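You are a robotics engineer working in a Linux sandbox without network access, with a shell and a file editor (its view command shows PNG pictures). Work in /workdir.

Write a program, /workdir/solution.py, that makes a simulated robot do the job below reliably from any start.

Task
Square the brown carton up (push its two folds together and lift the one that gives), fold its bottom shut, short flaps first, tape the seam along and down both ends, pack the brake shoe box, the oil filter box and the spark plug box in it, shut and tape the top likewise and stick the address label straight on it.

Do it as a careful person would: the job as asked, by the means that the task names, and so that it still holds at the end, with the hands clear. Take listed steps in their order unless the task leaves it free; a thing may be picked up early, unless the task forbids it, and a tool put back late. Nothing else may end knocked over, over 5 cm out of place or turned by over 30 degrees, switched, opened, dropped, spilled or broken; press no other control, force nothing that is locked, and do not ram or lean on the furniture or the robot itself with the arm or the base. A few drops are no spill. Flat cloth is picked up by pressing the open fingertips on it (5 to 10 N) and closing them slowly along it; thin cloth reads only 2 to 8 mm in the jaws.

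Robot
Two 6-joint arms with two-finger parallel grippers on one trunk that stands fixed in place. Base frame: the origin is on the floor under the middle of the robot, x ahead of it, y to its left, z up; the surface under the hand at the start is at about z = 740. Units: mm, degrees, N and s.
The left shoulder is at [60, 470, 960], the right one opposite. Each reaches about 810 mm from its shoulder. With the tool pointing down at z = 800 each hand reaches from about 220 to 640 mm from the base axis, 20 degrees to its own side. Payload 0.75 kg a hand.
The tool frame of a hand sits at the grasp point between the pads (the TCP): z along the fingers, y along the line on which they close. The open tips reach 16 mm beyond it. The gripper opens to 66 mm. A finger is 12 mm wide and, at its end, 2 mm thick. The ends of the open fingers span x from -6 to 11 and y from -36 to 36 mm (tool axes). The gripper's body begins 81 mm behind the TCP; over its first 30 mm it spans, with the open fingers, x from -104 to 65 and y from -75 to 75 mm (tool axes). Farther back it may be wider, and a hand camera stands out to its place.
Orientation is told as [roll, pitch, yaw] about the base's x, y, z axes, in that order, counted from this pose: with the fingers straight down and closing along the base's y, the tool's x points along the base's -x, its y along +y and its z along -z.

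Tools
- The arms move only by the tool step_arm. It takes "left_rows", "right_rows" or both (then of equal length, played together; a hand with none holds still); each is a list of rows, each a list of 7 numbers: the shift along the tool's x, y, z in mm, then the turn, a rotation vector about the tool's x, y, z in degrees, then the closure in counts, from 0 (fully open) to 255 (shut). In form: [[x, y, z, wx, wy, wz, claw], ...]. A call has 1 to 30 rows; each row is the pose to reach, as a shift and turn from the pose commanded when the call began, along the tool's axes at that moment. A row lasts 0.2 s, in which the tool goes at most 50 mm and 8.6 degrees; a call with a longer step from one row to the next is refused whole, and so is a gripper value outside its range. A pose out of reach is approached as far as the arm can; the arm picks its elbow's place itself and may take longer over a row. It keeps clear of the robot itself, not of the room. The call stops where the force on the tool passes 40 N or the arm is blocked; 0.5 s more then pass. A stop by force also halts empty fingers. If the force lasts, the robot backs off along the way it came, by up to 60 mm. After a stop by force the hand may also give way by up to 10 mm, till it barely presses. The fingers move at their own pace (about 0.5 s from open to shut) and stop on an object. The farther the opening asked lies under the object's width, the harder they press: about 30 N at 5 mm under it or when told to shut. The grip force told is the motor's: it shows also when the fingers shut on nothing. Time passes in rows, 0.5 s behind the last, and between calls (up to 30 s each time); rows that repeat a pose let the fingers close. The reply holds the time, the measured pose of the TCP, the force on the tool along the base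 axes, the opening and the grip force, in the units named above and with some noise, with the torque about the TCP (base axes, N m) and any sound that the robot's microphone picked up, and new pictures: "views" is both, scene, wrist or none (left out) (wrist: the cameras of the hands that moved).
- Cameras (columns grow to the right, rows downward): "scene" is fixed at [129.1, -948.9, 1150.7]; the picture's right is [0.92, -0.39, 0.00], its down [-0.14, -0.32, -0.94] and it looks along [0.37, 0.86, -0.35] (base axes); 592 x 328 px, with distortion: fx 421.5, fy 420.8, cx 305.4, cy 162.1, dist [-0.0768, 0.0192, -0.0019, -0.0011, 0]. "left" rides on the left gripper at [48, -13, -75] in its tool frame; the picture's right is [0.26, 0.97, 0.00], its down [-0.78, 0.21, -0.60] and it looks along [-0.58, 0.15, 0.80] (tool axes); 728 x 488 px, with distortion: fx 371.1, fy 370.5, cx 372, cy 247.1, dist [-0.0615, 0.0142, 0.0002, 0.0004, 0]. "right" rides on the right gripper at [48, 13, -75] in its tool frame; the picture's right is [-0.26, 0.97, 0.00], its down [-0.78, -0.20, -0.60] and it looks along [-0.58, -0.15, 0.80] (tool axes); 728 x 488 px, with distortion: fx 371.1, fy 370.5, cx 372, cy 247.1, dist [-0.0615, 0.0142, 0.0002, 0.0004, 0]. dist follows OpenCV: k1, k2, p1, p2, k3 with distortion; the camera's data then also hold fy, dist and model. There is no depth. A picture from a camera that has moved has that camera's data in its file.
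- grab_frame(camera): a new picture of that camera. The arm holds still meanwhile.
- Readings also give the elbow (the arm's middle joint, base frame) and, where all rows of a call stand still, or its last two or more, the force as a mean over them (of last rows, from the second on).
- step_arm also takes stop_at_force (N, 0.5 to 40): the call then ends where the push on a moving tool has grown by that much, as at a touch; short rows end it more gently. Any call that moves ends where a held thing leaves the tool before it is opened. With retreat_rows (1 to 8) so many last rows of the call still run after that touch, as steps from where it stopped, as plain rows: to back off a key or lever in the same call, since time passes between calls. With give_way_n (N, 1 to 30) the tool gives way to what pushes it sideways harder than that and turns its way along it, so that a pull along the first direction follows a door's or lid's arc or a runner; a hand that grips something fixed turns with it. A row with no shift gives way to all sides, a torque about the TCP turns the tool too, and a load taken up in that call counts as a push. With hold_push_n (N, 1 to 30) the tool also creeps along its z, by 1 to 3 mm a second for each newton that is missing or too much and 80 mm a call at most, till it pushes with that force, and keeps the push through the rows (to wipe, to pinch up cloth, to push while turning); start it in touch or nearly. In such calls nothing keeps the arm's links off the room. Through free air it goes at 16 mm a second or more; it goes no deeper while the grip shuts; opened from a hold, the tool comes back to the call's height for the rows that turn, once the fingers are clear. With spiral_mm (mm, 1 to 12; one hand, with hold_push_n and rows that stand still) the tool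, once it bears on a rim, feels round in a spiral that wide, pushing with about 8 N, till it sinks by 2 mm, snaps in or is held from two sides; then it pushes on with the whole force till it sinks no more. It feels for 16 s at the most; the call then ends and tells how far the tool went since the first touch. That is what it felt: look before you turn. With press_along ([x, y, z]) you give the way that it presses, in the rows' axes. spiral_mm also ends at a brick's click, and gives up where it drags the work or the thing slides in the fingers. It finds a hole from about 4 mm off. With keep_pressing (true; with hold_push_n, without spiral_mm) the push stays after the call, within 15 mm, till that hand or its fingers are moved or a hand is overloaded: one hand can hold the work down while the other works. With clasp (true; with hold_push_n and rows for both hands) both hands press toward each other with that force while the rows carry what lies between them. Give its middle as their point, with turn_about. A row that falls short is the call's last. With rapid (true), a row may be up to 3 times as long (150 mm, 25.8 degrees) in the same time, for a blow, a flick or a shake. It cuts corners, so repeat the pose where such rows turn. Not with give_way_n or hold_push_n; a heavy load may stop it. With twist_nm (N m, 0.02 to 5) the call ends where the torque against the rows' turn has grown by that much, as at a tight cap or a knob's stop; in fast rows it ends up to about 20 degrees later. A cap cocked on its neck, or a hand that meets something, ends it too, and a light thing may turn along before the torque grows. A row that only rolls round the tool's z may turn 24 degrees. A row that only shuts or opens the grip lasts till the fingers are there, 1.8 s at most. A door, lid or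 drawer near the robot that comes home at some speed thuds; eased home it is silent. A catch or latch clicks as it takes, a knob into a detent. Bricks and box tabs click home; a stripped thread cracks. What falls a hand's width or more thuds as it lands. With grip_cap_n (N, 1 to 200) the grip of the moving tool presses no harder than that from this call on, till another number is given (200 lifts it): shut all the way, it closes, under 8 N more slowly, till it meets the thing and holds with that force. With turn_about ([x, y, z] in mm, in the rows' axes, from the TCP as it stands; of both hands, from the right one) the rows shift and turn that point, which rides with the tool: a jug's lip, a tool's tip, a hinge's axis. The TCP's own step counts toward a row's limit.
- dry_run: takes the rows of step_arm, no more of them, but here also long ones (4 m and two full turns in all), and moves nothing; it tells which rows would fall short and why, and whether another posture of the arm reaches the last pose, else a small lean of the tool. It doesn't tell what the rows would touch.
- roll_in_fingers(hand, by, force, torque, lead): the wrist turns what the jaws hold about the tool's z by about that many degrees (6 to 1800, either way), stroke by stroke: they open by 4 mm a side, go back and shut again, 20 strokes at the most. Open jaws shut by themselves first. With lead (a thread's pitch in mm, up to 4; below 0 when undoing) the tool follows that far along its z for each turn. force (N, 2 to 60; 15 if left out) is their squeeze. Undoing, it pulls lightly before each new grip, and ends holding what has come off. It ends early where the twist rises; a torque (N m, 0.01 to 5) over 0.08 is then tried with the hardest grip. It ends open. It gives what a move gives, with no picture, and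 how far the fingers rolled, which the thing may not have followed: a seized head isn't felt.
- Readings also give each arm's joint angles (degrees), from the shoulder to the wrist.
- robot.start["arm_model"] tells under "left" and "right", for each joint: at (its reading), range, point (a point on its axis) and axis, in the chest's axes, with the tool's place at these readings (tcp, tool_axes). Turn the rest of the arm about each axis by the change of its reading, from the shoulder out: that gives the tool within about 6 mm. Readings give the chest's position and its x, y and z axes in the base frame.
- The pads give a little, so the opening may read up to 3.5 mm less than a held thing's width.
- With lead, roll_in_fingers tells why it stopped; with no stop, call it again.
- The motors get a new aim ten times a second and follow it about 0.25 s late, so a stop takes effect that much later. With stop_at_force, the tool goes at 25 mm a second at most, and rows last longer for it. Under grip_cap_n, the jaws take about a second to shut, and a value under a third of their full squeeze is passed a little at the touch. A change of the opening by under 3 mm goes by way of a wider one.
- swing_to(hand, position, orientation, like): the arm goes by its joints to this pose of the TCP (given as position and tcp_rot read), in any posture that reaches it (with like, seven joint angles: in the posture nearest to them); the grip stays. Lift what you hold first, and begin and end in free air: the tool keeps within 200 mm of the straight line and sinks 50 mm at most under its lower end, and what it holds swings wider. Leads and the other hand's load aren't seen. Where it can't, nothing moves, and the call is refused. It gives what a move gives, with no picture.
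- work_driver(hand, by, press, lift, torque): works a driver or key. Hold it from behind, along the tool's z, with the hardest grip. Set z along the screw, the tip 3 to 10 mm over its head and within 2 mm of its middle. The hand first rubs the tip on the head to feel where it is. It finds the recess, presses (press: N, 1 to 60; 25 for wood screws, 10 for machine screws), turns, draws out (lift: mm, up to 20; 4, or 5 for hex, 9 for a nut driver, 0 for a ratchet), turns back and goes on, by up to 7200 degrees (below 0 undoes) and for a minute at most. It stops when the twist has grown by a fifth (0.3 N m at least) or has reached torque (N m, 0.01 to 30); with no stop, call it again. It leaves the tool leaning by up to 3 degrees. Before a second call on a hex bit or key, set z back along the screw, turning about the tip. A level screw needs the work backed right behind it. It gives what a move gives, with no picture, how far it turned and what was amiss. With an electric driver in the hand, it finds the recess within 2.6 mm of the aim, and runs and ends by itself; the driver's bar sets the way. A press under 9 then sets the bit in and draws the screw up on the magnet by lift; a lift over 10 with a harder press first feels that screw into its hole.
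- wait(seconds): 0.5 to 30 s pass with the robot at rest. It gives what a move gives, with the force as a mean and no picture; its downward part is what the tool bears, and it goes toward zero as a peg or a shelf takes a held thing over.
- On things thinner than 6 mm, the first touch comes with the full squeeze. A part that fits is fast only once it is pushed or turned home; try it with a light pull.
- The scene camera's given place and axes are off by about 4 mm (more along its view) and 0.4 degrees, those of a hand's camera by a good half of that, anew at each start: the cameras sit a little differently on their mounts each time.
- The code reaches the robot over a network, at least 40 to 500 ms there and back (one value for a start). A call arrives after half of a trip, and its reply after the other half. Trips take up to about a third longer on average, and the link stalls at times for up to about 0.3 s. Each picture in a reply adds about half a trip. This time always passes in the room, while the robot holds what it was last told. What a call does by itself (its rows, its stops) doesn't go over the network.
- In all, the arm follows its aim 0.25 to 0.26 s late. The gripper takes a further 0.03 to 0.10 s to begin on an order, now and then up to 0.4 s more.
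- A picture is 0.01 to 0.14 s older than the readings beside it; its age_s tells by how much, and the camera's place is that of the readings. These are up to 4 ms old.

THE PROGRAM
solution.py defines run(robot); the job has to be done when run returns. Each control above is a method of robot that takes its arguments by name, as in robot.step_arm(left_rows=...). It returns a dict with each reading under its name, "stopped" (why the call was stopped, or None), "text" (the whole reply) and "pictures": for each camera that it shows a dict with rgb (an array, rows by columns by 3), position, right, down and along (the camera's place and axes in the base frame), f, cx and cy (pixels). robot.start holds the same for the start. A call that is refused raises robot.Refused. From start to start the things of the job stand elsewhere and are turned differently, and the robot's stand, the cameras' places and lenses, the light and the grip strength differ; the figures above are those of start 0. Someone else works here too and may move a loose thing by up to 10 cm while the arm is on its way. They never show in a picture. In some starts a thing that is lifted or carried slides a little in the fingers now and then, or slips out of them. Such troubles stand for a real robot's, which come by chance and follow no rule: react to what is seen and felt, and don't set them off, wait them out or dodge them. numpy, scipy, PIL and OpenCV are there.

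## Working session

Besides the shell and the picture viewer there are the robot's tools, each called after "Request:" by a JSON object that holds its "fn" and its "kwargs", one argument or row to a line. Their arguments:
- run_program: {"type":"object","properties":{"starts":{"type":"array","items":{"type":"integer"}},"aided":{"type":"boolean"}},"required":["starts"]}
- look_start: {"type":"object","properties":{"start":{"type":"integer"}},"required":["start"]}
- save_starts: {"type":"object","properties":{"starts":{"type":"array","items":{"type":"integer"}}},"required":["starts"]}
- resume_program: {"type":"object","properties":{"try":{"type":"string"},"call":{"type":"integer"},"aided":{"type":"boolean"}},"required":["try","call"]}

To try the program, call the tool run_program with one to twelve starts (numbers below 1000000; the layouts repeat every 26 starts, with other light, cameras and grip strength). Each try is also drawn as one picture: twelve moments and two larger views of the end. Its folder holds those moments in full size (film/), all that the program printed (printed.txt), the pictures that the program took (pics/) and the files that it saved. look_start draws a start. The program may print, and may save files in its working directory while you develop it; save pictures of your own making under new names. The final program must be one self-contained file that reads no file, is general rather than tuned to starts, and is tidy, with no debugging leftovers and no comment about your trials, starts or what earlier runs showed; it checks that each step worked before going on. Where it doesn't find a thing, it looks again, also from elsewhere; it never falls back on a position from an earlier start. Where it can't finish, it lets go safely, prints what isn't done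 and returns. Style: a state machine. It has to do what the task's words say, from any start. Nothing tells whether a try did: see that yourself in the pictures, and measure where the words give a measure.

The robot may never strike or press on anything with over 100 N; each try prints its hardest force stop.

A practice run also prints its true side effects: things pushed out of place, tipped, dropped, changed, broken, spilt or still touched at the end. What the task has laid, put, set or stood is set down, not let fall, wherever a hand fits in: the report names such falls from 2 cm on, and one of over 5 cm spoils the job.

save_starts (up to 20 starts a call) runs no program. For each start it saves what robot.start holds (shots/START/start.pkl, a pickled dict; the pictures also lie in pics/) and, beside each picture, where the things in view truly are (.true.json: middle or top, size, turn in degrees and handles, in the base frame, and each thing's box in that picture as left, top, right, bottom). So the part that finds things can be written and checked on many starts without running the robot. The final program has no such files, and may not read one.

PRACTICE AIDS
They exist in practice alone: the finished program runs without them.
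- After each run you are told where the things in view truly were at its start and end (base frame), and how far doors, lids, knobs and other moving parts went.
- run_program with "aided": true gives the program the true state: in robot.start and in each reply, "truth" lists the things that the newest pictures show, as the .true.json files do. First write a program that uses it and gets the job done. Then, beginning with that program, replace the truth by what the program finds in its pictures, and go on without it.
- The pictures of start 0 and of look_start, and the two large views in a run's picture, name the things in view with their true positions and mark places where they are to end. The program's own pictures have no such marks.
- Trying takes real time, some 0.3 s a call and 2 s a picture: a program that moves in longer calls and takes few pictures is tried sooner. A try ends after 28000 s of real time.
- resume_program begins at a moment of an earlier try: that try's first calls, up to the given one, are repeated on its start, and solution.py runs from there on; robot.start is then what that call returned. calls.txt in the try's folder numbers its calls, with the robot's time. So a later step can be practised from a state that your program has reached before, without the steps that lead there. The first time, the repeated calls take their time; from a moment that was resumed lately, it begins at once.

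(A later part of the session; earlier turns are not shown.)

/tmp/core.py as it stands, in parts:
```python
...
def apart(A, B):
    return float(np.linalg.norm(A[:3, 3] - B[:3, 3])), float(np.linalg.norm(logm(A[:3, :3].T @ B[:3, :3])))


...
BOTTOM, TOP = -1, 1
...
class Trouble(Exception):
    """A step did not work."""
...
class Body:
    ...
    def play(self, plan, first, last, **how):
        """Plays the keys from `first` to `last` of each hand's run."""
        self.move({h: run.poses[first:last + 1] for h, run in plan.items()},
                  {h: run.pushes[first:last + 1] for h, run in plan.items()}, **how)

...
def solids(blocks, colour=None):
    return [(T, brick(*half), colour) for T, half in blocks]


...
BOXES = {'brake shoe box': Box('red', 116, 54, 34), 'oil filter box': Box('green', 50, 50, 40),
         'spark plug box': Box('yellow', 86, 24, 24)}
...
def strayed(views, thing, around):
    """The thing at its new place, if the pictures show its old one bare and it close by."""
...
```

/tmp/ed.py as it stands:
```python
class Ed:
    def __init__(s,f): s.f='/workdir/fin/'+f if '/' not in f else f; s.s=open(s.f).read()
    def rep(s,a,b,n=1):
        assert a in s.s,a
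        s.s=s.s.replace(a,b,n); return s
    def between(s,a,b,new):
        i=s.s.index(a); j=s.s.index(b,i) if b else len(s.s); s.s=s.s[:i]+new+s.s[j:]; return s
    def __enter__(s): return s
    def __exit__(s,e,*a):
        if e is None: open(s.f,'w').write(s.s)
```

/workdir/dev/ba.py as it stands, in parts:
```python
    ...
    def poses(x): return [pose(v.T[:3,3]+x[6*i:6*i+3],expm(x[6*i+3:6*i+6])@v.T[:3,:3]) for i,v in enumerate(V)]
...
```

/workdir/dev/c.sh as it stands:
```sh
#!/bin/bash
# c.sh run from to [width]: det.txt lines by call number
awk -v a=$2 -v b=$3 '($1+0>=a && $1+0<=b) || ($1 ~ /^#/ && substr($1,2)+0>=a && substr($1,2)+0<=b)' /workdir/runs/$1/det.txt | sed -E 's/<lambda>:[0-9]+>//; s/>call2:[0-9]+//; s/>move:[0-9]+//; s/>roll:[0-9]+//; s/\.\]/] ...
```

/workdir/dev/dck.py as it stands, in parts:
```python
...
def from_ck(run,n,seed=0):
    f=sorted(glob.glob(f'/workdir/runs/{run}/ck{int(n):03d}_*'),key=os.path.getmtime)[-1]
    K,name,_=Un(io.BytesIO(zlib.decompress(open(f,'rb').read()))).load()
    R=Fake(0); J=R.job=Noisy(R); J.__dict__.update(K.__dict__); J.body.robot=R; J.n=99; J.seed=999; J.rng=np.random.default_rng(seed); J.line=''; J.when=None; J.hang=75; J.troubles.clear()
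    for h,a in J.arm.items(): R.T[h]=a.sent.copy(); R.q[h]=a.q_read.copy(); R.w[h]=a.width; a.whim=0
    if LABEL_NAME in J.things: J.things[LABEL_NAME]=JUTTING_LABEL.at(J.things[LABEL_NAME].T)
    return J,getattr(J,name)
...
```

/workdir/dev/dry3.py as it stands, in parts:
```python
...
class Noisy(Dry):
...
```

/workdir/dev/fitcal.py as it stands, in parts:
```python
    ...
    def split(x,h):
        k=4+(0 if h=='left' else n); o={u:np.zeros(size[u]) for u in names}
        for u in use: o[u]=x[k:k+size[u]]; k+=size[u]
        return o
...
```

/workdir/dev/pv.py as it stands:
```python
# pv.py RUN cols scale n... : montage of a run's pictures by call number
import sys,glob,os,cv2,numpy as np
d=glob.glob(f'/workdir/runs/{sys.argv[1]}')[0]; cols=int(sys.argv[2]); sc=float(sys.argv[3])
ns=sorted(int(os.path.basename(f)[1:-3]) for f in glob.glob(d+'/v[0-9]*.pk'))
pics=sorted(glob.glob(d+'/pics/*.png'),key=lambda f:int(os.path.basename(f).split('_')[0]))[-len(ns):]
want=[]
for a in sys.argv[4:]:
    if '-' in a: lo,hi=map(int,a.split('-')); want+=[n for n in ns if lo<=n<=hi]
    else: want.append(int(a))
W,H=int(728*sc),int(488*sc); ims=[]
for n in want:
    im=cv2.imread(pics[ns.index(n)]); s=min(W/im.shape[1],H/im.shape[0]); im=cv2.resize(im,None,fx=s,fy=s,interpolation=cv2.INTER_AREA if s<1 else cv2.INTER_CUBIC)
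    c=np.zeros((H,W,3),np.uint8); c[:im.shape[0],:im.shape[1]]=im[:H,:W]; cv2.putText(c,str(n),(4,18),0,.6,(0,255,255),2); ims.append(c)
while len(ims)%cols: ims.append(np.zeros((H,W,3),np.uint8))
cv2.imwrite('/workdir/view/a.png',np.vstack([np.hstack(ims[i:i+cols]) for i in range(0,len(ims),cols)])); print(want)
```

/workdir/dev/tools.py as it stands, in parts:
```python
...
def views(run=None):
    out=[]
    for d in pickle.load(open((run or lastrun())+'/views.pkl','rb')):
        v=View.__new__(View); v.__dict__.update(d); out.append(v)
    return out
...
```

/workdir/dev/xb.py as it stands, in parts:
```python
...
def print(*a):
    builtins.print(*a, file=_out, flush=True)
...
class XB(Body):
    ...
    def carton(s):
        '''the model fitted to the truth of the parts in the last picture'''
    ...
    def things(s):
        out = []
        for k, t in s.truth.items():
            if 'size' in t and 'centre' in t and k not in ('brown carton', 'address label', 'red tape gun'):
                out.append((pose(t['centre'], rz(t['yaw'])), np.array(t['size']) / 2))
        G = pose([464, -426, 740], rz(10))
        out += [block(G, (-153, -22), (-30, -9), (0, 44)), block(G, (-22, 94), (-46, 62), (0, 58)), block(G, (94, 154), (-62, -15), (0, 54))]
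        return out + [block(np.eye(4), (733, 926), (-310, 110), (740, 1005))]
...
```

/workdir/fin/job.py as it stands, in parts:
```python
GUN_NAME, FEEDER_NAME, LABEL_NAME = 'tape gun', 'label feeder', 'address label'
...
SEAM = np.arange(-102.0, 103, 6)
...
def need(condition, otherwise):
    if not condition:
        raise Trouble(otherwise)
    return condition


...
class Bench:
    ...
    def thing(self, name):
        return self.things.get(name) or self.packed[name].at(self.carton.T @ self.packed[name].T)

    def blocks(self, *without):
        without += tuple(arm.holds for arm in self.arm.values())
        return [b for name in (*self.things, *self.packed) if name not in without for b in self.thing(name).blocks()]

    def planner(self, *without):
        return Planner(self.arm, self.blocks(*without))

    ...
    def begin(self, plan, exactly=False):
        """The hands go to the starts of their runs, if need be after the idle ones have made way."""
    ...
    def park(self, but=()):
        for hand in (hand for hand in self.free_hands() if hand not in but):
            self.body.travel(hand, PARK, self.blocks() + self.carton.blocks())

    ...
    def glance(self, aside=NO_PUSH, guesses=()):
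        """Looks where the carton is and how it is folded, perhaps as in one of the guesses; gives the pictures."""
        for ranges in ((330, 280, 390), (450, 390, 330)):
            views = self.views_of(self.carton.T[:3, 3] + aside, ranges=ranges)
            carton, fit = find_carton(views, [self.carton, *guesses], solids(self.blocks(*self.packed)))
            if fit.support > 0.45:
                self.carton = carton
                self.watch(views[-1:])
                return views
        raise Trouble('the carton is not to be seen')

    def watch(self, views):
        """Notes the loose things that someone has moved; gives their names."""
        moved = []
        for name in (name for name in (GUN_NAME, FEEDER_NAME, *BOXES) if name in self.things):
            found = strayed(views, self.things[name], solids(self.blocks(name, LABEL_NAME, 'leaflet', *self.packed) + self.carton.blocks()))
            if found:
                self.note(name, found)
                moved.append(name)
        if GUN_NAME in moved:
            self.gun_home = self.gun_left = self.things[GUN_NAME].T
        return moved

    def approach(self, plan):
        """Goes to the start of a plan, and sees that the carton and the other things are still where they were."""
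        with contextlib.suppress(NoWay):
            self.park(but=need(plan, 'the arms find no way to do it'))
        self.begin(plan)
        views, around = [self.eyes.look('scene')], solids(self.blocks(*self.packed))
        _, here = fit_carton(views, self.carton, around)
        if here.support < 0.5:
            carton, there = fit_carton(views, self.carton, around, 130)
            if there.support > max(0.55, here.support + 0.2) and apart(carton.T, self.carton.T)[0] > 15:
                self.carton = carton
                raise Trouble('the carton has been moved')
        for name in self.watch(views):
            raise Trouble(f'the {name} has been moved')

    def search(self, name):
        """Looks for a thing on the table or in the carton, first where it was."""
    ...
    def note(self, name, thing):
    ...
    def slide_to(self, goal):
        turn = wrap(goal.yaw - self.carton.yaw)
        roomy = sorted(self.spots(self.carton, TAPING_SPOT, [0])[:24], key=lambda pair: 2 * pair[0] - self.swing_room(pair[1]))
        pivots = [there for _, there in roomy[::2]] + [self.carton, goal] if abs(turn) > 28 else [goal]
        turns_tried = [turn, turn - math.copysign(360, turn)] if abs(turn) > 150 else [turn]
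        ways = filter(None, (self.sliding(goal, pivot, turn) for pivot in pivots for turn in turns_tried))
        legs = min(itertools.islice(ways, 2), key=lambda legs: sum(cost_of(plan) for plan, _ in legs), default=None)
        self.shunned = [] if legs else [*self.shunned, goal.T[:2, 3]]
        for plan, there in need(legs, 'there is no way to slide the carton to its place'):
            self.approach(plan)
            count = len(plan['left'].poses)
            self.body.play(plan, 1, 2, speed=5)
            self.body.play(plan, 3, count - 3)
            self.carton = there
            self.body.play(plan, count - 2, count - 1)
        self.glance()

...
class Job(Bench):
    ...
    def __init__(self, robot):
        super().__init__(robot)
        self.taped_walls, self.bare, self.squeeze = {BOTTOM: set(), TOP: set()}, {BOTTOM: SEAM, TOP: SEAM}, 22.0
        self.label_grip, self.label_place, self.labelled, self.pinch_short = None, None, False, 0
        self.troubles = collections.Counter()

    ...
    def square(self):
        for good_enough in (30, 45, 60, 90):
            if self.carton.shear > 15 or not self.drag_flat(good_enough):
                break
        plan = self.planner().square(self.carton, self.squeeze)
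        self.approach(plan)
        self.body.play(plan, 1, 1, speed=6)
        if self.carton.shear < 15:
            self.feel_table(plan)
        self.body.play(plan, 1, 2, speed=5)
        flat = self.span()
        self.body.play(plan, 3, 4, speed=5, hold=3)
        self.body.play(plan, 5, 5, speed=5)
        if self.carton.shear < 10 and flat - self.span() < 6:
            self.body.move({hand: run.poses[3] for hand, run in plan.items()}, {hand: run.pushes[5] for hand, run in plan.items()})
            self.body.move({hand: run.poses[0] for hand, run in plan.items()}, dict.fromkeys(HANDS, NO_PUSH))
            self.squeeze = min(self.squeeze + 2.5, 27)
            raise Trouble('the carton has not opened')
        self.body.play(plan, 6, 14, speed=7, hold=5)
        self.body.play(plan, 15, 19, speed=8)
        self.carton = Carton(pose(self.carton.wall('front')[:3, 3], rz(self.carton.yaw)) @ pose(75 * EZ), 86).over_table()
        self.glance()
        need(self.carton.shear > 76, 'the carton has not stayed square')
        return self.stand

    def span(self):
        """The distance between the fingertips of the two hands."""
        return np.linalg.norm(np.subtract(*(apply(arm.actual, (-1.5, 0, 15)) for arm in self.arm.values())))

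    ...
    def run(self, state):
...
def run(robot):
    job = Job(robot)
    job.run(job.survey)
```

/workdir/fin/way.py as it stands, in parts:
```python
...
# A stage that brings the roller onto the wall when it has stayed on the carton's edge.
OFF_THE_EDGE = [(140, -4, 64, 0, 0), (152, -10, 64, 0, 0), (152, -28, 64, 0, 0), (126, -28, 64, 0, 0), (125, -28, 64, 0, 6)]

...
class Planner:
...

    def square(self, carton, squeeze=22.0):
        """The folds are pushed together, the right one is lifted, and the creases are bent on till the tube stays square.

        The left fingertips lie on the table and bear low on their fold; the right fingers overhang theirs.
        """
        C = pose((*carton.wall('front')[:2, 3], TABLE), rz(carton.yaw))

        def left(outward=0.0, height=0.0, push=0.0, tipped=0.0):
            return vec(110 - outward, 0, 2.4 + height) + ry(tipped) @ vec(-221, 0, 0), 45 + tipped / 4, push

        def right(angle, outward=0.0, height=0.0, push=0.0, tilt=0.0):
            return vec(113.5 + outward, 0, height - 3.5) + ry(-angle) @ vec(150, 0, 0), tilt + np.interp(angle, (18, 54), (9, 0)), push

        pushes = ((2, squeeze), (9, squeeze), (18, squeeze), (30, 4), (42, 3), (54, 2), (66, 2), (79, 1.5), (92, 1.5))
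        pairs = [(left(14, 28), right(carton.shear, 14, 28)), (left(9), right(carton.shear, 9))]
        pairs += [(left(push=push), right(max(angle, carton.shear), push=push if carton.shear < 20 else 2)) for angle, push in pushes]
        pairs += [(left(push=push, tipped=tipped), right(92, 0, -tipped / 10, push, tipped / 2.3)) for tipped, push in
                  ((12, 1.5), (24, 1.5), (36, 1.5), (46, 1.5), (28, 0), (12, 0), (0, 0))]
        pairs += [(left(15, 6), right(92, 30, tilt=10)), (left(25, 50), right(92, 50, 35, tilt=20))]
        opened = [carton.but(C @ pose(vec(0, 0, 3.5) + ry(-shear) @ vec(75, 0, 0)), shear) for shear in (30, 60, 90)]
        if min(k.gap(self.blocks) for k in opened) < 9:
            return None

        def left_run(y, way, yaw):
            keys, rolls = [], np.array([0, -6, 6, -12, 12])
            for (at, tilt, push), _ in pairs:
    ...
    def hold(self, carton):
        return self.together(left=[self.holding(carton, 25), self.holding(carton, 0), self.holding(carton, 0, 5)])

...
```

```bash
cd /workdir/dev; sed -n '/^def strayed/,/^def /p' ../fin/eye.py; python3 pv.py 064_start90 1 2 50; for r in ../runs/06[0-4]_*; do echo -n "$(basename $r) L$(( $(basename $r | sed 's/.*start//') % 26 )): "; grep -h "span\|not opened" $r/out.txt | awk '{printf "%s ", ($2=="span"?$3:"X")}'; echo; done
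```

```text
def strayed(views, thing, around):
    """The thing at its new place, if the pictures show its old one bare and it close by."""
    fit = Fit(views, lambda x: thing.at(shifted(thing.T, x)).shape(), [20, 20, 10], around, (5, 3), 4.0)
    if fit.expected < 12 or fit.support > 0.2:
        return None
    found, fit = locate(views, thing, around, 125, range(-30, 31, 10), 6)
    return found if fit.support > 0.65 and fit.count > 11 and apart(found.T, thing.T)[0] > 20 else None


def find_box(views, box, around=(), barred=(), level=TABLE):
[50]
060_start0 L0: 373.8 362.3 
060_start10 L10: 375.2 363.1 
060_start11 L11: 375.3 374.1 X 375.3 365.1 
060_start5 L5: 375.9 364.7 
061_start26 L0: 374.6 363.7 
061_start27 L1: 
061_start36 L10: 377.2 365.0 
061_start39 L13: 
062_start52 L0: 374.3 363.1 
062_start53 L1: 
062_start54 L2: 
062_start65 L13: 376.4 365.2 
062_start69 L17: 378.3 365.7 
062_start71 L19: 375.9 364.8 
062_start73 L21: 
062_start75 L23: 377.3 365.3 
063_start30 L4: 375.1 363.6 
063_start33 L7: 375.9 365.0 
063_start40 L14: 375.4 364.9 
063_start52 L0: 375.1 363.2 
063_start53 L1: 375.5 363.4 
063_start69 L17: 378.6 366.3 
063_start71 L19: 376.1 365.2 
063_start75 L23: 378.3 366.5 
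064_start101 L23: 378.0 365.2 
064_start79 L1: 374.3 361.8 
064_start80 L2: 381.1 380.6 X 
064_start85 L7: 375.7 375.1 X 375.9 374.9 X 375.8 363.3 
064_start90 L12: 
064_start91 L13: 375.1 363.8 
064_start92 L14: 374.4 362.9 
064_start95 L17: 381.2 369.3 
```

View /workdir/view/a.png

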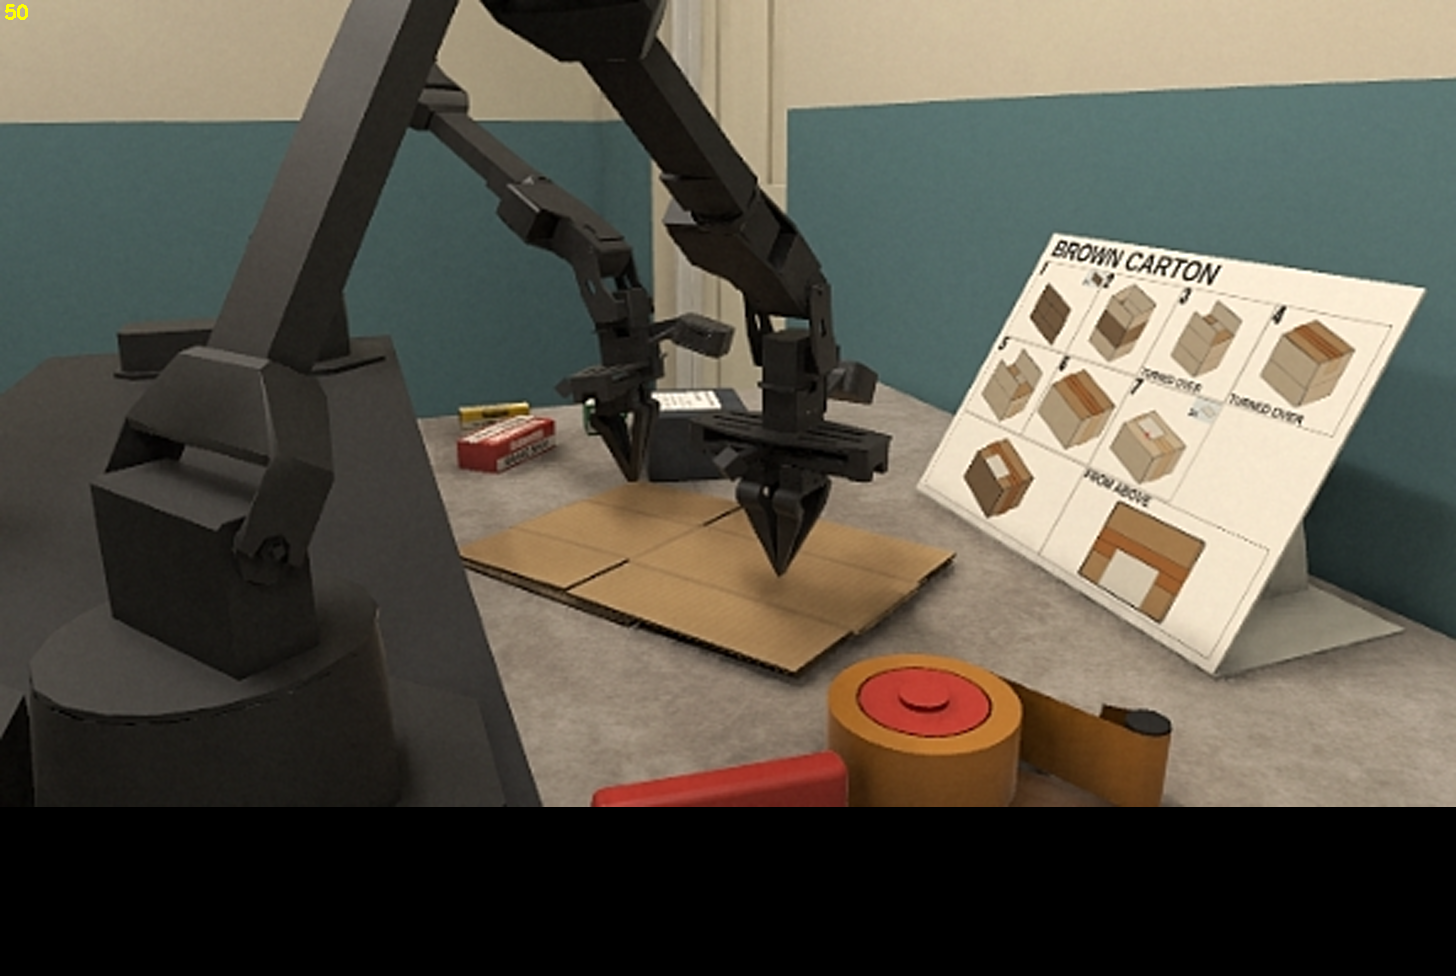

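```bash
cd /workdir/dev; for r in 064_start101 064_start79 064_start91 064_start92 064_start95 063_start33 063_start30 063_start40 063_start71; do n=$(grep -m1 " span" ../runs/$r/out.txt | sed 's/ *#\([0-9]*\).*/\1/'); echo $r; ./c.sh $r $((n)) $((n+2)) 260 | grep -v span | sed 's/square:[0-9]* //'; done; ./c.sh 060_start11 0 200 220 | grep -A3 -m3 " span" | cut -c1-220;  grep -n "def move" -A48 ../fin/mot.py
```

```text
064_start101
102 t275 rows12 | l at[333 -47 742] lag[-8.7 -0.9 1.4] p[ -1.5 -22 0 ] F[-6 34 12] w0.0 | r at[ 315 -429 739] lag[-1.7 -3.3 -0.2] p[ 1.5 22 0 ] F[ -6 -28 8] w21.8
103 t279 rows12 | l at[334 -47 742] lag[-8.3 -1.3 1.5] p[ -1.5 -22 0 ] F[-6 32 12] w0.0 | r at[ 316 -422 782] lag[-1.1 -3.3 1.6] p[ 1.5 22 0 ] F[ -4 -26 2] w21.8
104 t281 rows9 | l at[337 -48 742] lag[-5.4 -2.2 1.5] p[-0.3 -4 0 ] F[-3 10 7] w0.0 | r at[ 317 -411 809] lag[-1.3 -5.3 -0.3] p[0.3 4 0 ] F[-2 -9 -3] w21.8
064_start79
95 t227 rows12 | l at[ 415 -103 745] lag[-9.1 -3.2 2.7] p[ -1.3 -22 0 ] F[-4 32 11] w0.0 | r at[ 400 -483 742] lag[-1.1 -2.8 0.6] p[ 1.3 22 0 ] F[ 2 -27 -1] w65.8
96 t230 rows12 | l at[ 415 -104 745] lag[-8.9 -3.6 2.7] p[ -1.3 -22 0 ] F[-5 30 10] w0.0 | r at[ 402 -476 784] lag[ 0.3 -3 2.4] p[ 1.3 22 0 ] F[ -2 -23 1] w65.8
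97 t232 rows9 | l at[ 417 -104 745] lag[-6.3 -4 2.8] p[-0.2 -4 0 ] F[-2 4 4] w0.0 | r at[ 401 -465 811] lag[-0.9 -5 -0.3] p[0.2 4 0 ] F[-1 -7 -3] w65.5
064_start91
107 t257 rows12 | l at[323 -44 743] lag[-8.6 -1.2 1.7] p[ 1.8 -21.9 0 ] F[-7 31 11] w0.0 | r at[ 361 -422 742] lag[-2 0.3 0.6] p[-1.8 21.9 0 ] F[ 4 -24 -3] w66.1
108 t260 rows12 | l at[324 -45 743] lag[-7.7 -1.8 1.9] p[ 1.8 -21.9 0 ] F[-5 28 8] w0.0 | r at[ 362 -416 784] lag[-0.1 -0.5 1.6] p[-1.8 21.9 0 ] F[ 0 -22 1] w66.1
109 t263 rows9 | l at[325 -46 743] lag[-6.8 -2.8 1.6] p[ 0.3 -4 0 ] F[-5 10 8] w0.0 | r at[ 361 -406 811] lag[-0.6 -3.4 -0.4] p[-0.3 4 0 ] F[-0 -5 -4] w66.1
064_start92
87 t197 rows12 | l at[344 26 743] lag[-7 -1.4 3 ] p[ 0.1 -22 0 ] F[-6 30 11] w0.0 | r at[ 351 -353 742] lag[-2 0.3 0.1] p[-0.1 22 0 ] F[ -3 -23 10] w66.0
88 t200 rows12 | l at[345 25 743] lag[-6.4 -2.2 3 ] p[ 0.1 -22 0 ] F[-3 26 9] w0.0 | r at[ 351 -346 784] lag[-2.2 0.1 1 ] p[-0.1 22 0 ] F[ -1 -20 -1] w66.0
89 t202 rows9 | l at[345 24 742] lag[-5.8 -3.2 2.4] p[ 0 -4 0] F[-8 12 11] w0.0 | r at[ 351 -337 809] lag[-1.7 -3.7 -2 ] p[-0 4 0] F[-0 -7 -4] w66.0
064_start95
82 t260 rows12 | l at[316 -21 742] lag[-5.6 0.7 0.9] p[ 1.1 -22 0 ] F[-5 30 14] w0.0 | r at[ 341 -404 742] lag[ 0.2 -1.9 0.5] p[-1.1 22 0 ] F[ -4 -24 7] w22.2
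83 t264 rows12 | l at[317 -22 742] lag[-5.5 -0.2 0.8] p[ 1.1 -22 0 ] F[-4 27 11] w0.0 | r at[ 341 -398 784] lag[ 0.3 -2.9 1.3] p[-1.1 22 0 ] F[ 1 -25 2] w22.2
84 t266 rows9 | l at[320 -23 742] lag[-1.8 -0.5 0.9] p[ 0.2 -4 0 ] F[-1 7 5] w0.0 | r at[ 339 -387 812] lag[-1.2 -4.7 0.8] p[-0.2 4 0 ] F[ 1 -8 -3] w22.2
063_start33
81 t201 rows12 | l at[349 78 742] lag[-7.7 -0.9 1.8] p[ -1.8 -21.9 0 ] F[-5 30 13] w0.0 | r at[ 322 -302 742] lag[-3.3 -2.1 1 ] p[ 1.8 21.9 0 ] F[ -8 -27 12] w22.6
82 t204 rows12 | l at[349 78 742] lag[-7.4 -1.5 1.8] p[ -1.8 -21.9 0 ] F[-4 28 12] w0.0 | r at[ 322 -296 781] lag[-3.9 -2.9 -0.6] p[ 1.8 21.9 0 ] F[ -4 -24 -1] w22.6
83 t206 rows9 | l at[351 78 741] lag[-5.8 -1.2 0.5] p[-0.3 -4 0 ] F[-8 11 10] w0.0 | r at[ 326 -285 809] lag[-1.1 -4.9 -1.5] p[0.3 4 0 ] F[-1 -7 -4] w22.4
063_start30
87 t231 rows13 | l at[335 -5 742] lag[-8.3 -1.6 2 ] p[ -0.5 -22 0 ] F[-4 29 10] w0.0 | r at[ 333 -385 743] lag[-1.9 -0.8 0.8] p[ 0.5 22 0 ] F[ -8 -23 10] w22.1
88 t234 rows12 | l at[336 -6 742] lag[-8 -2.1 2 ] p[ -0.5 -22 0 ] F[-4 29 9] w0.0 | r at[ 333 -378 784] lag[-1.2 -1.1 0.6] p[ 0.5 22 0 ] F[ -2 -23 0] w22.1
89 t237 rows9 | l at[337 -7 742] lag[-6.9 -3.2 2 ] p[-0.1 -4 0 ] F[-7 13 11] w0.0 | r at[ 334 -368 812] lag[-0.9 -4 -0.5] p[0.1 4 0 ] F[-0 -7 -4] w22.1
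063_start40
69 t186 rows12 | l at[358 85 742] lag[-6.6 -2.8 0.9] p[ -4.4 -21.5 0 ] F[ 0 26 8] w0.0 | r at[ 284 -288 743] lag[-3.5 -2.8 1.4] p[ 4.4 21.5 0 ] F[-12 -28 14] w22.6
70 t189 rows12 | l at[358 85 742] lag[-6.2 -3.1 0.9] p[ -4.4 -21.5 0 ] F[ 1 25 8] w0.0 | r at[ 285 -281 781] lag[-4.3 -3.4 -1.7] p[ 4.4 21.5 0 ] F[ -6 -23 -2] w22.6
71 t192 rows9 | l at[358 86 742] lag[-5.8 -2.5 0.6] p[-0.8 -3.9 0 ] F[-8 10 7] w0.0 | r at[ 289 -271 808] lag[-2.1 -5.9 -3.1] p[0.8 3.9 0 ] F[-2 -9 -4] w22.6
063_start71
70 t174 rows12 | l at[339 97 741] lag[-8.2 -0.7 0.9] p[ -1.5 -21.9 0 ] F[-8 31 12] w0.0 | r at[ 318 -284 742] lag[-3.3 -1.1 1.2] p[ 1.5 21.9 0 ] F[ -6 -26 10] w22.0
71 t176 rows12 | l at[340 95 741] lag[-7.4 -2.1 1 ] p[ -1.5 -21.9 0 ] F[-4 28 10] w0.0 | r at[ 318 -278 781] lag[-3.7 -2.8 -1.1] p[ 1.5 21.9 0 ] F[ -2 -23 -1] w22.0
72 t179 rows9 | l at[341 95 741] lag[-6.3 -2.6 1.2] p[-0.3 -4 0 ] F[-5 9 6] w0.0 | r at[ 322 -268 809] lag[-0.4 -5.6 -1.7] p[0.3 4 0 ] F[-1 -8 -4] w22.0
 #88 span 375.3
88 t238 square:2092 rows11 | l at[400 74 741] lag[-7.4 -1.3 0.5] p[ -1.3 -20 0 ] F[-4 25 9] w0.0 | r at[ 378 -305 741] lag[-3.6 -0.9 0.7] p[ 1.3 20 0 ] F[ -9 -23 7] w65.8
89 t241 square:2094 rows12 | l at[401 74 741] lag[-6.5 -1.7 0.1] p[ -1.3 -20 0 ] F[-3 24 7] w0.0 | r at[ 380 -303 779] lag[-2.9 -5.7 -2.2] p[ 1.3 20 0 ] F[ -3 -23 -3] w65.8
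 #90 span 374.1
90 t244 square:2095 rows8 | l at[408 78 741] lag[0.4 2.4 0.7] p[-0.3 -4 0 ] F[-2 10 7] w0.0 | r at[ 383 -294 808] lag[-0.3 -9.6 -2.1] p[0.3 4 0 ] F[ -2 -11 -4] w65.8
91 t246 square:2097 rows7 | l at[407 77 741] lag[-0.1 1 0.3] p[-0.3 -4 0 ] F[-4 6 4] w0.0 | r at[ 381 -302 758] lag[-0.8 0.6 -0.6] p[0.3 4 0 ] F[ 1 -1 3] w65.8
 #92 TROUBLE the carton has not opened square:2100
--
 #107 span 375.3
107 t281 square:2092 rows13 | l at[401 76 741] lag[-8.6 -0.6 0.2] p[ -1.5 -22.9 0 ] F[-7 31 10] w0.0 | r at[ 383 -304 742] lag[-1.9 -0.3 1.5] p[ 1.5 22.9 0 ] F[ -6 -27 10] w65.8
108 t284 square:2094 rows12 | l at[402 75 741] lag[-7.5 -1.2 0 ] p[ -1.5 -22.9 0 ] F[-4 29 7] w0.0 | r at[ 383 -298 783] lag[-2.3 -1.1 1.2] p[ 1.5 22.9 0 ] F[ -2 -23 -0] w65.8
 #109 span 365.1
120:    def move(self, poses=None, press=None, widths=None, speed=8.0, turn=4.0, hold=0):
121-        """Plays tool poses, the hands in step; `press` holds the push to have at each pose, or at the last."""
122-        plan = {h: np.reshape(p, (-1, 4, 4)) for h, p in (poses or {}).items()}
123-        for h in {**(widths or {}), **(press or {})}:
124-            plan.setdefault(h, self.arm[h].goal[None])
125-            self.arm[h].opening = (widths or {}).get(h, self.arm[h].opening)
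126-        count, keys = max(len(p) for p in plan.values()), {}
127-        for h, p in plan.items():
128-            arm = self.arm[h]
129-            push = np.reshape((press or {}).get(h, arm.press), (-1, 3))
130-            push = push if len(push) == count else np.linspace(arm.press, push[-1], count + 1)[1:]
131-            keys[h] = [(arm.goal, arm.press)] + [(p[min(i, len(p) - 1)], push[i]) for i in range(count)]
132-        rows = {h: [] for h in plan}
133-        for i in range(count):
134-            gaps = [(*apart(k[i][0], k[i + 1][0]), np.linalg.norm(k[i + 1][1] - k[i][1])) for k in keys.values()]
135-            n = max(1, math.ceil((np.array(gaps) / (speed, turn, 2.0)).max() - 1e-6))
136-            for h, k in keys.items():
137-                (A, a), (B, b) = k[i], k[i + 1]
138-                rows[h] += [(blend(A, B, s), a + s * (b - a)) for s in np.arange(1, n + 1) / n]
139-        steps = {h: [] for h in plan}
140-        for h in plan:
141-            arm = self.arm[h]
142-            q, way, turning = arm.q, arm.way, arm.q
143-            for T, push in rows[h] + rows[h][-1:] * hold:
144-                q = ik(arm.shoulder, T, q)
145-                if q is None or slack(q - arm.offset) < min(0.5, slack(arm.q - arm.offset) - 0.5):
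146-                    raise NoWay(f'the {h} arm does not reach {np.round(T[:3, 3])}')
147-                moved = np.abs(q - turning) > 0.06
148-                way, turning = np.where(moved, np.sign(q - turning), way), np.where(moved, q, turning)
149-                steps[h].append(arm.step(q, way, push))
150-        self.send(steps)
151-
152-    def play(self, plan, first, last, **how):
153-        """Plays the keys from `first` to `last` of each hand's run."""
154-        self.move({h: run.poses[first:last + 1] for h, run in plan.items()},
155-                  {h: run.pushes[first:last + 1] for h, run in plan.items()}, **how)
156-
157-    def send(self, steps):
158-        spread, before = {h: [] for h in steps}, {h: self.arm[h].sent for h in steps}
159-        for row in zip(*steps.values()):
160-            n = max(1, math.ceil((np.array([apart(before[h], s[-1]) for h, s in zip(steps, row)]) / (49.0, 8.4)).max()))
161-            for h, s in zip(steps, row):
162-                spread[h] += [(*s[:-1], blend(before[h], s[-1], (k + 1) / n)) for k in range(n)]
163-                before[h] = s[-1]
164-        total = len(next(iter(spread.values())))
165-        size = math.ceil(total / math.ceil(total / 30))
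166-        for first in range(0, total, size):
167-            rows = {h + '_rows': [self.arm[h].row(*step[-2:]) for step in s[first:first + size]] for h, s in spread.items()}
168-            reply = self.call('step_arm', **rows)
```

```bash
cd /workdir/dev; cat ck.py stop.py; cat > t_tmp.py <<'E'
from ed import *
with Ed('way.py') as e:
    e.rep('def square(self, carton, squeeze=22.0):','def square(self, carton, squeeze=SQUEEZES[0]):')
    e.rep('''        pairs = [(left(14, 28), right(carton.shear, 14, 28)), (left(9), right(carton.shear, 9))]
''','''        pairs = [(left(14, 28), right(carton.shear, 14, 28)), (left(9), right(carton.shear, 9))]
        # The left hand gives ground while the squeeze grows, so that the friction of its joints helps it to hold.
        pairs += [(left(-4, push=8), right(carton.shear, 4, push=8)) if carton.shear < 20 else (left(), right(carton.shear))]
''')
    e.rep('OFF_THE_EDGE =','SQUEEZES = (26.0, 29.0, 23.0, 32.0)\nOFF_THE_EDGE =')
with Ed('job.py') as e:
    e.rep("self.taped_walls, self.bare, self.squeeze = {BOTTOM: set(), TOP: set()}, {BOTTOM: SEAM, TOP: SEAM}, 22.0","self.taped_walls, self.bare = {BOTTOM: set(), TOP: set()}, {BOTTOM: SEAM, TOP: SEAM}")
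    e.rep("self.planner().square(self.carton, self.squeeze)","self.planner().square(self.carton, SQUEEZES[self.troubles['square'] % len(SQUEEZES)])")
    e.rep('''        self.body.play(plan, 1, 2, speed=5)
        flat = self.span()
        self.body.play(plan, 3, 4, speed=5, hold=3)
        self.body.play(plan, 5, 5, speed=5)
''','''        self.body.play(plan, 1, 3, speed=5)
        flat = self.span()
        self.body.play(plan, 4, 5, speed=5, hold=3)
        self.body.play(plan, 6, 6, speed=5)
''')
    e.rep("{hand: run.poses[3] for hand, run in plan.items()}, {hand: run.pushes[5] for hand, run in plan.items()})","{hand: run.poses[4] for hand, run in plan.items()}, {hand: run.pushes[6] for hand, run in plan.items()})")
    e.rep("            self.squeeze = min(self.squeeze + 2.5, 27)\n","")
    e.rep('''        self.body.play(plan, 6, 14, speed=7, hold=5)
        self.body.play(plan, 15, 19, speed=8)
''','''        self.body.play(plan, 7, 15, speed=7, hold=5)
        self.body.play(plan, 16, 20, speed=8)
''')
    e.rep('''                self.watch(views[-1:])
''','''                self.look_after(self.missing(views[-1:]))
''')
    e.rep('''    def watch(self, views):
        """Notes the loose things that someone has moved; gives their names."""
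        moved = []
        for name in (name for name in (GUN_NAME, FEEDER_NAME, *BOXES) if name in self.things):
            found = strayed(views, self.things[name], solids(self.blocks(name, LABEL_NAME, 'leaflet', *self.packed) + self.carton.blocks()))
            if found:
                self.note(name, found)
                moved.append(name)
        if GUN_NAME in moved:
''','''    def missing(self, views):
        """The names of the loose things that the pictures seem to show elsewhere."""
        return [name for name in (GUN_NAME, FEEDER_NAME, *BOXES) if name in self.things and
                strayed(views, self.things[name], solids(self.blocks(name, LABEL_NAME, 'leaflet', *self.packed) + self.carton.blocks()))]

    def look_after(self, names):
        """Looks at these things from close by; gives the names of those that someone has moved."""
        before = {name: self.things[name].T for name in names}
        for name in names:
            with contextlib.suppress(Trouble):
                self.search(name)
        moved = [name for name in names if apart(self.thing(name).T, before[name])[0] > 15]
        if GUN_NAME in moved:
''')
    e.rep('''    def approach(self, plan):
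        """Goes to the start of a plan, and sees that the carton and the other things are still where they were."""
        with contextlib.suppress(NoWay):
            self.park(but=need(plan, 'the arms find no way to do it'))
        self.begin(plan)
''','''    def take_up(self, plan):
        """The idle hands make way, and the others go to the starts of their runs."""
        with contextlib.suppress(NoWay):
            self.park(but=need(plan, 'the arms find no way to do it'))
        self.begin(plan)

    def approach(self, plan):
        """Goes to the start of a plan, and sees that the carton and the other things are still where they were."""
        self.take_up(plan)
''')
    e.rep('''        for name in self.watch(views):
            raise Trouble(f'the {name} has been moved')
''','''        missing = self.missing(views)
        for name in self.look_after(missing):
            raise Trouble(f'the {name} has been moved')
        if missing:
            self.take_up(plan)
''')
E
python3 t_tmp.py; grep -n "SQUEEZES\|OFF_THE_EDGE" ../fin/*.py | cut -c1-150; grep -n "\.watch(\|squeeze" ../fin/job.py dry*.py
```

```text
# ck.py RUN CALL -> ck_state.py
import sys,glob,base64
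f=glob.glob(f'/workdir/runs/{sys.argv[1]}*/ck{int(sys.argv[2]):03d}_*.pk'); f.sort(key=__import__('os').path.getmtime); print(f[-1])
open('/workdir/dev/ck_state.py','w').write(f'\nCK={base64.b64encode(open(f[-1],"rb").read())!r}\n')
STOP_AT=lambda s,n: n=='make_room'
../fin/job.py:495:        plan = self.planner().square(self.carton, SQUEEZES[self.troubles['square'] % len(SQUEEZES)])
../fin/job.py:647:            roll(OFF_THE_EDGE, braced=True, speed=4)
../fin/way.py:59:SQUEEZES = (26.0, 29.0, 23.0, 32.0)
../fin/way.py:60:OFF_THE_EDGE = [(140, -4, 64, 0, 0), (152, -10, 64, 0, 0), (152, -28, 64, 0, 0), (126, -28, 64, 0, 0), (125, -28, 64, 0, 6)]
../fin/way.py:132:    def square(self, carton, squeeze=SQUEEZES[0]):
```

```bash
cd /workdir/dev; sed -n 55,74p ../fin/way.py | cut -c1-170; echo "STOP_AT=lambda s,n: n=='stand'" > stop.py; ./build.sh stop.py wrap.py; cat > t_tmp2.py <<'E'
exec(open('/workdir/dev/dck.py').read().split("if __name__")[0])
J,st=from_ck('064_start80',67); _e=Noisy.enter
Noisy.enter=lambda s,state: None if state.__name__=='stand' else _e(s,state)
J.run(st); print(J.line)
E
time python3 t_tmp2.py
```

```text
# The gun has play in the fingers: these are its angles when it is pressed on the top and against the wall.
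PLAY_ON_TOP, PLAY_ON_WALL = 3.5, -6.5

# A stage that brings the roller onto the wall when it has stayed on the carton's edge.
SQUEEZES = (26.0, 29.0, 23.0, 32.0)
OFF_THE_EDGE = [(140, -4, 64, 0, 0), (152, -10, 64, 0, 0), (152, -28, 64, 0, 0), (126, -28, 64, 0, 0), (125, -28, 64, 0, 6)]


def strip(first):
    """The stages of a strip of tape: the roller's x and z in the seam's frame, the gun's lean, the push down and inward."""
    cut = [(113 + max(12, -26.6 * math.sin(math.radians(lean - 70.2))), -52, lean, 0, 3) for lean in (54, 46, 40, 34, 26)]
    return {'hover': [(first, 45, 64, 0, 0)], 'land': [(first, 13, 64, 0, 0), (first, 13, 64, 6, 0)],
            'along': [(x, 13, 64, 8.5, 0) for x in np.linspace(first, 106, 2 + int((106 - first) / 45))[1:]],
            'over': [(106, 18, 64, 0, 0), (137, 14, 64, 0, 0)], 'round': [(137, -10, 64, 0, 0), (128, -10, 64, 0, 0)],
            'against': [(125, -10, 64, 0, 2.5), (125, -11, 64, 0, 6)],
            'down': [(125, -28, 64, 0, 6), (125, -52, 64, 0, 6)], 'cut': cut,
            'away': [(cut[-1][0], -52, 26, 0, 0), (160, -52, 26, 0, 0), (200, 80, 26, 0, 0)]}


class Planner:
Not done: shutting and taping the bottom, packing the brake shoe box, packing the oil filter box, packing the spark plug box, shutting and taping the top, sticking the label on straight
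 square
real	0m16.245s
user	0m15.994s
sys	0m0.188s
```

```bash
cd /workdir/dev; cat > t_tmp.py <<'E'
from ed import *
with Ed('way.py') as e:
    e.rep('SQUEEZES = (26.0, 29.0, 23.0, 32.0)\n','')
    e.rep('# The gun has play in the fingers:','# How hard the folds of the flat carton are pushed together, attempt by attempt.\nSQUEEZES = (26.0, 29.0, 23.0, 32.0)\n\n# The gun has play in the fingers:')
E
python3 t_tmp.py; ./build.sh stop.py wrap.py
```

```text
(no output)
```

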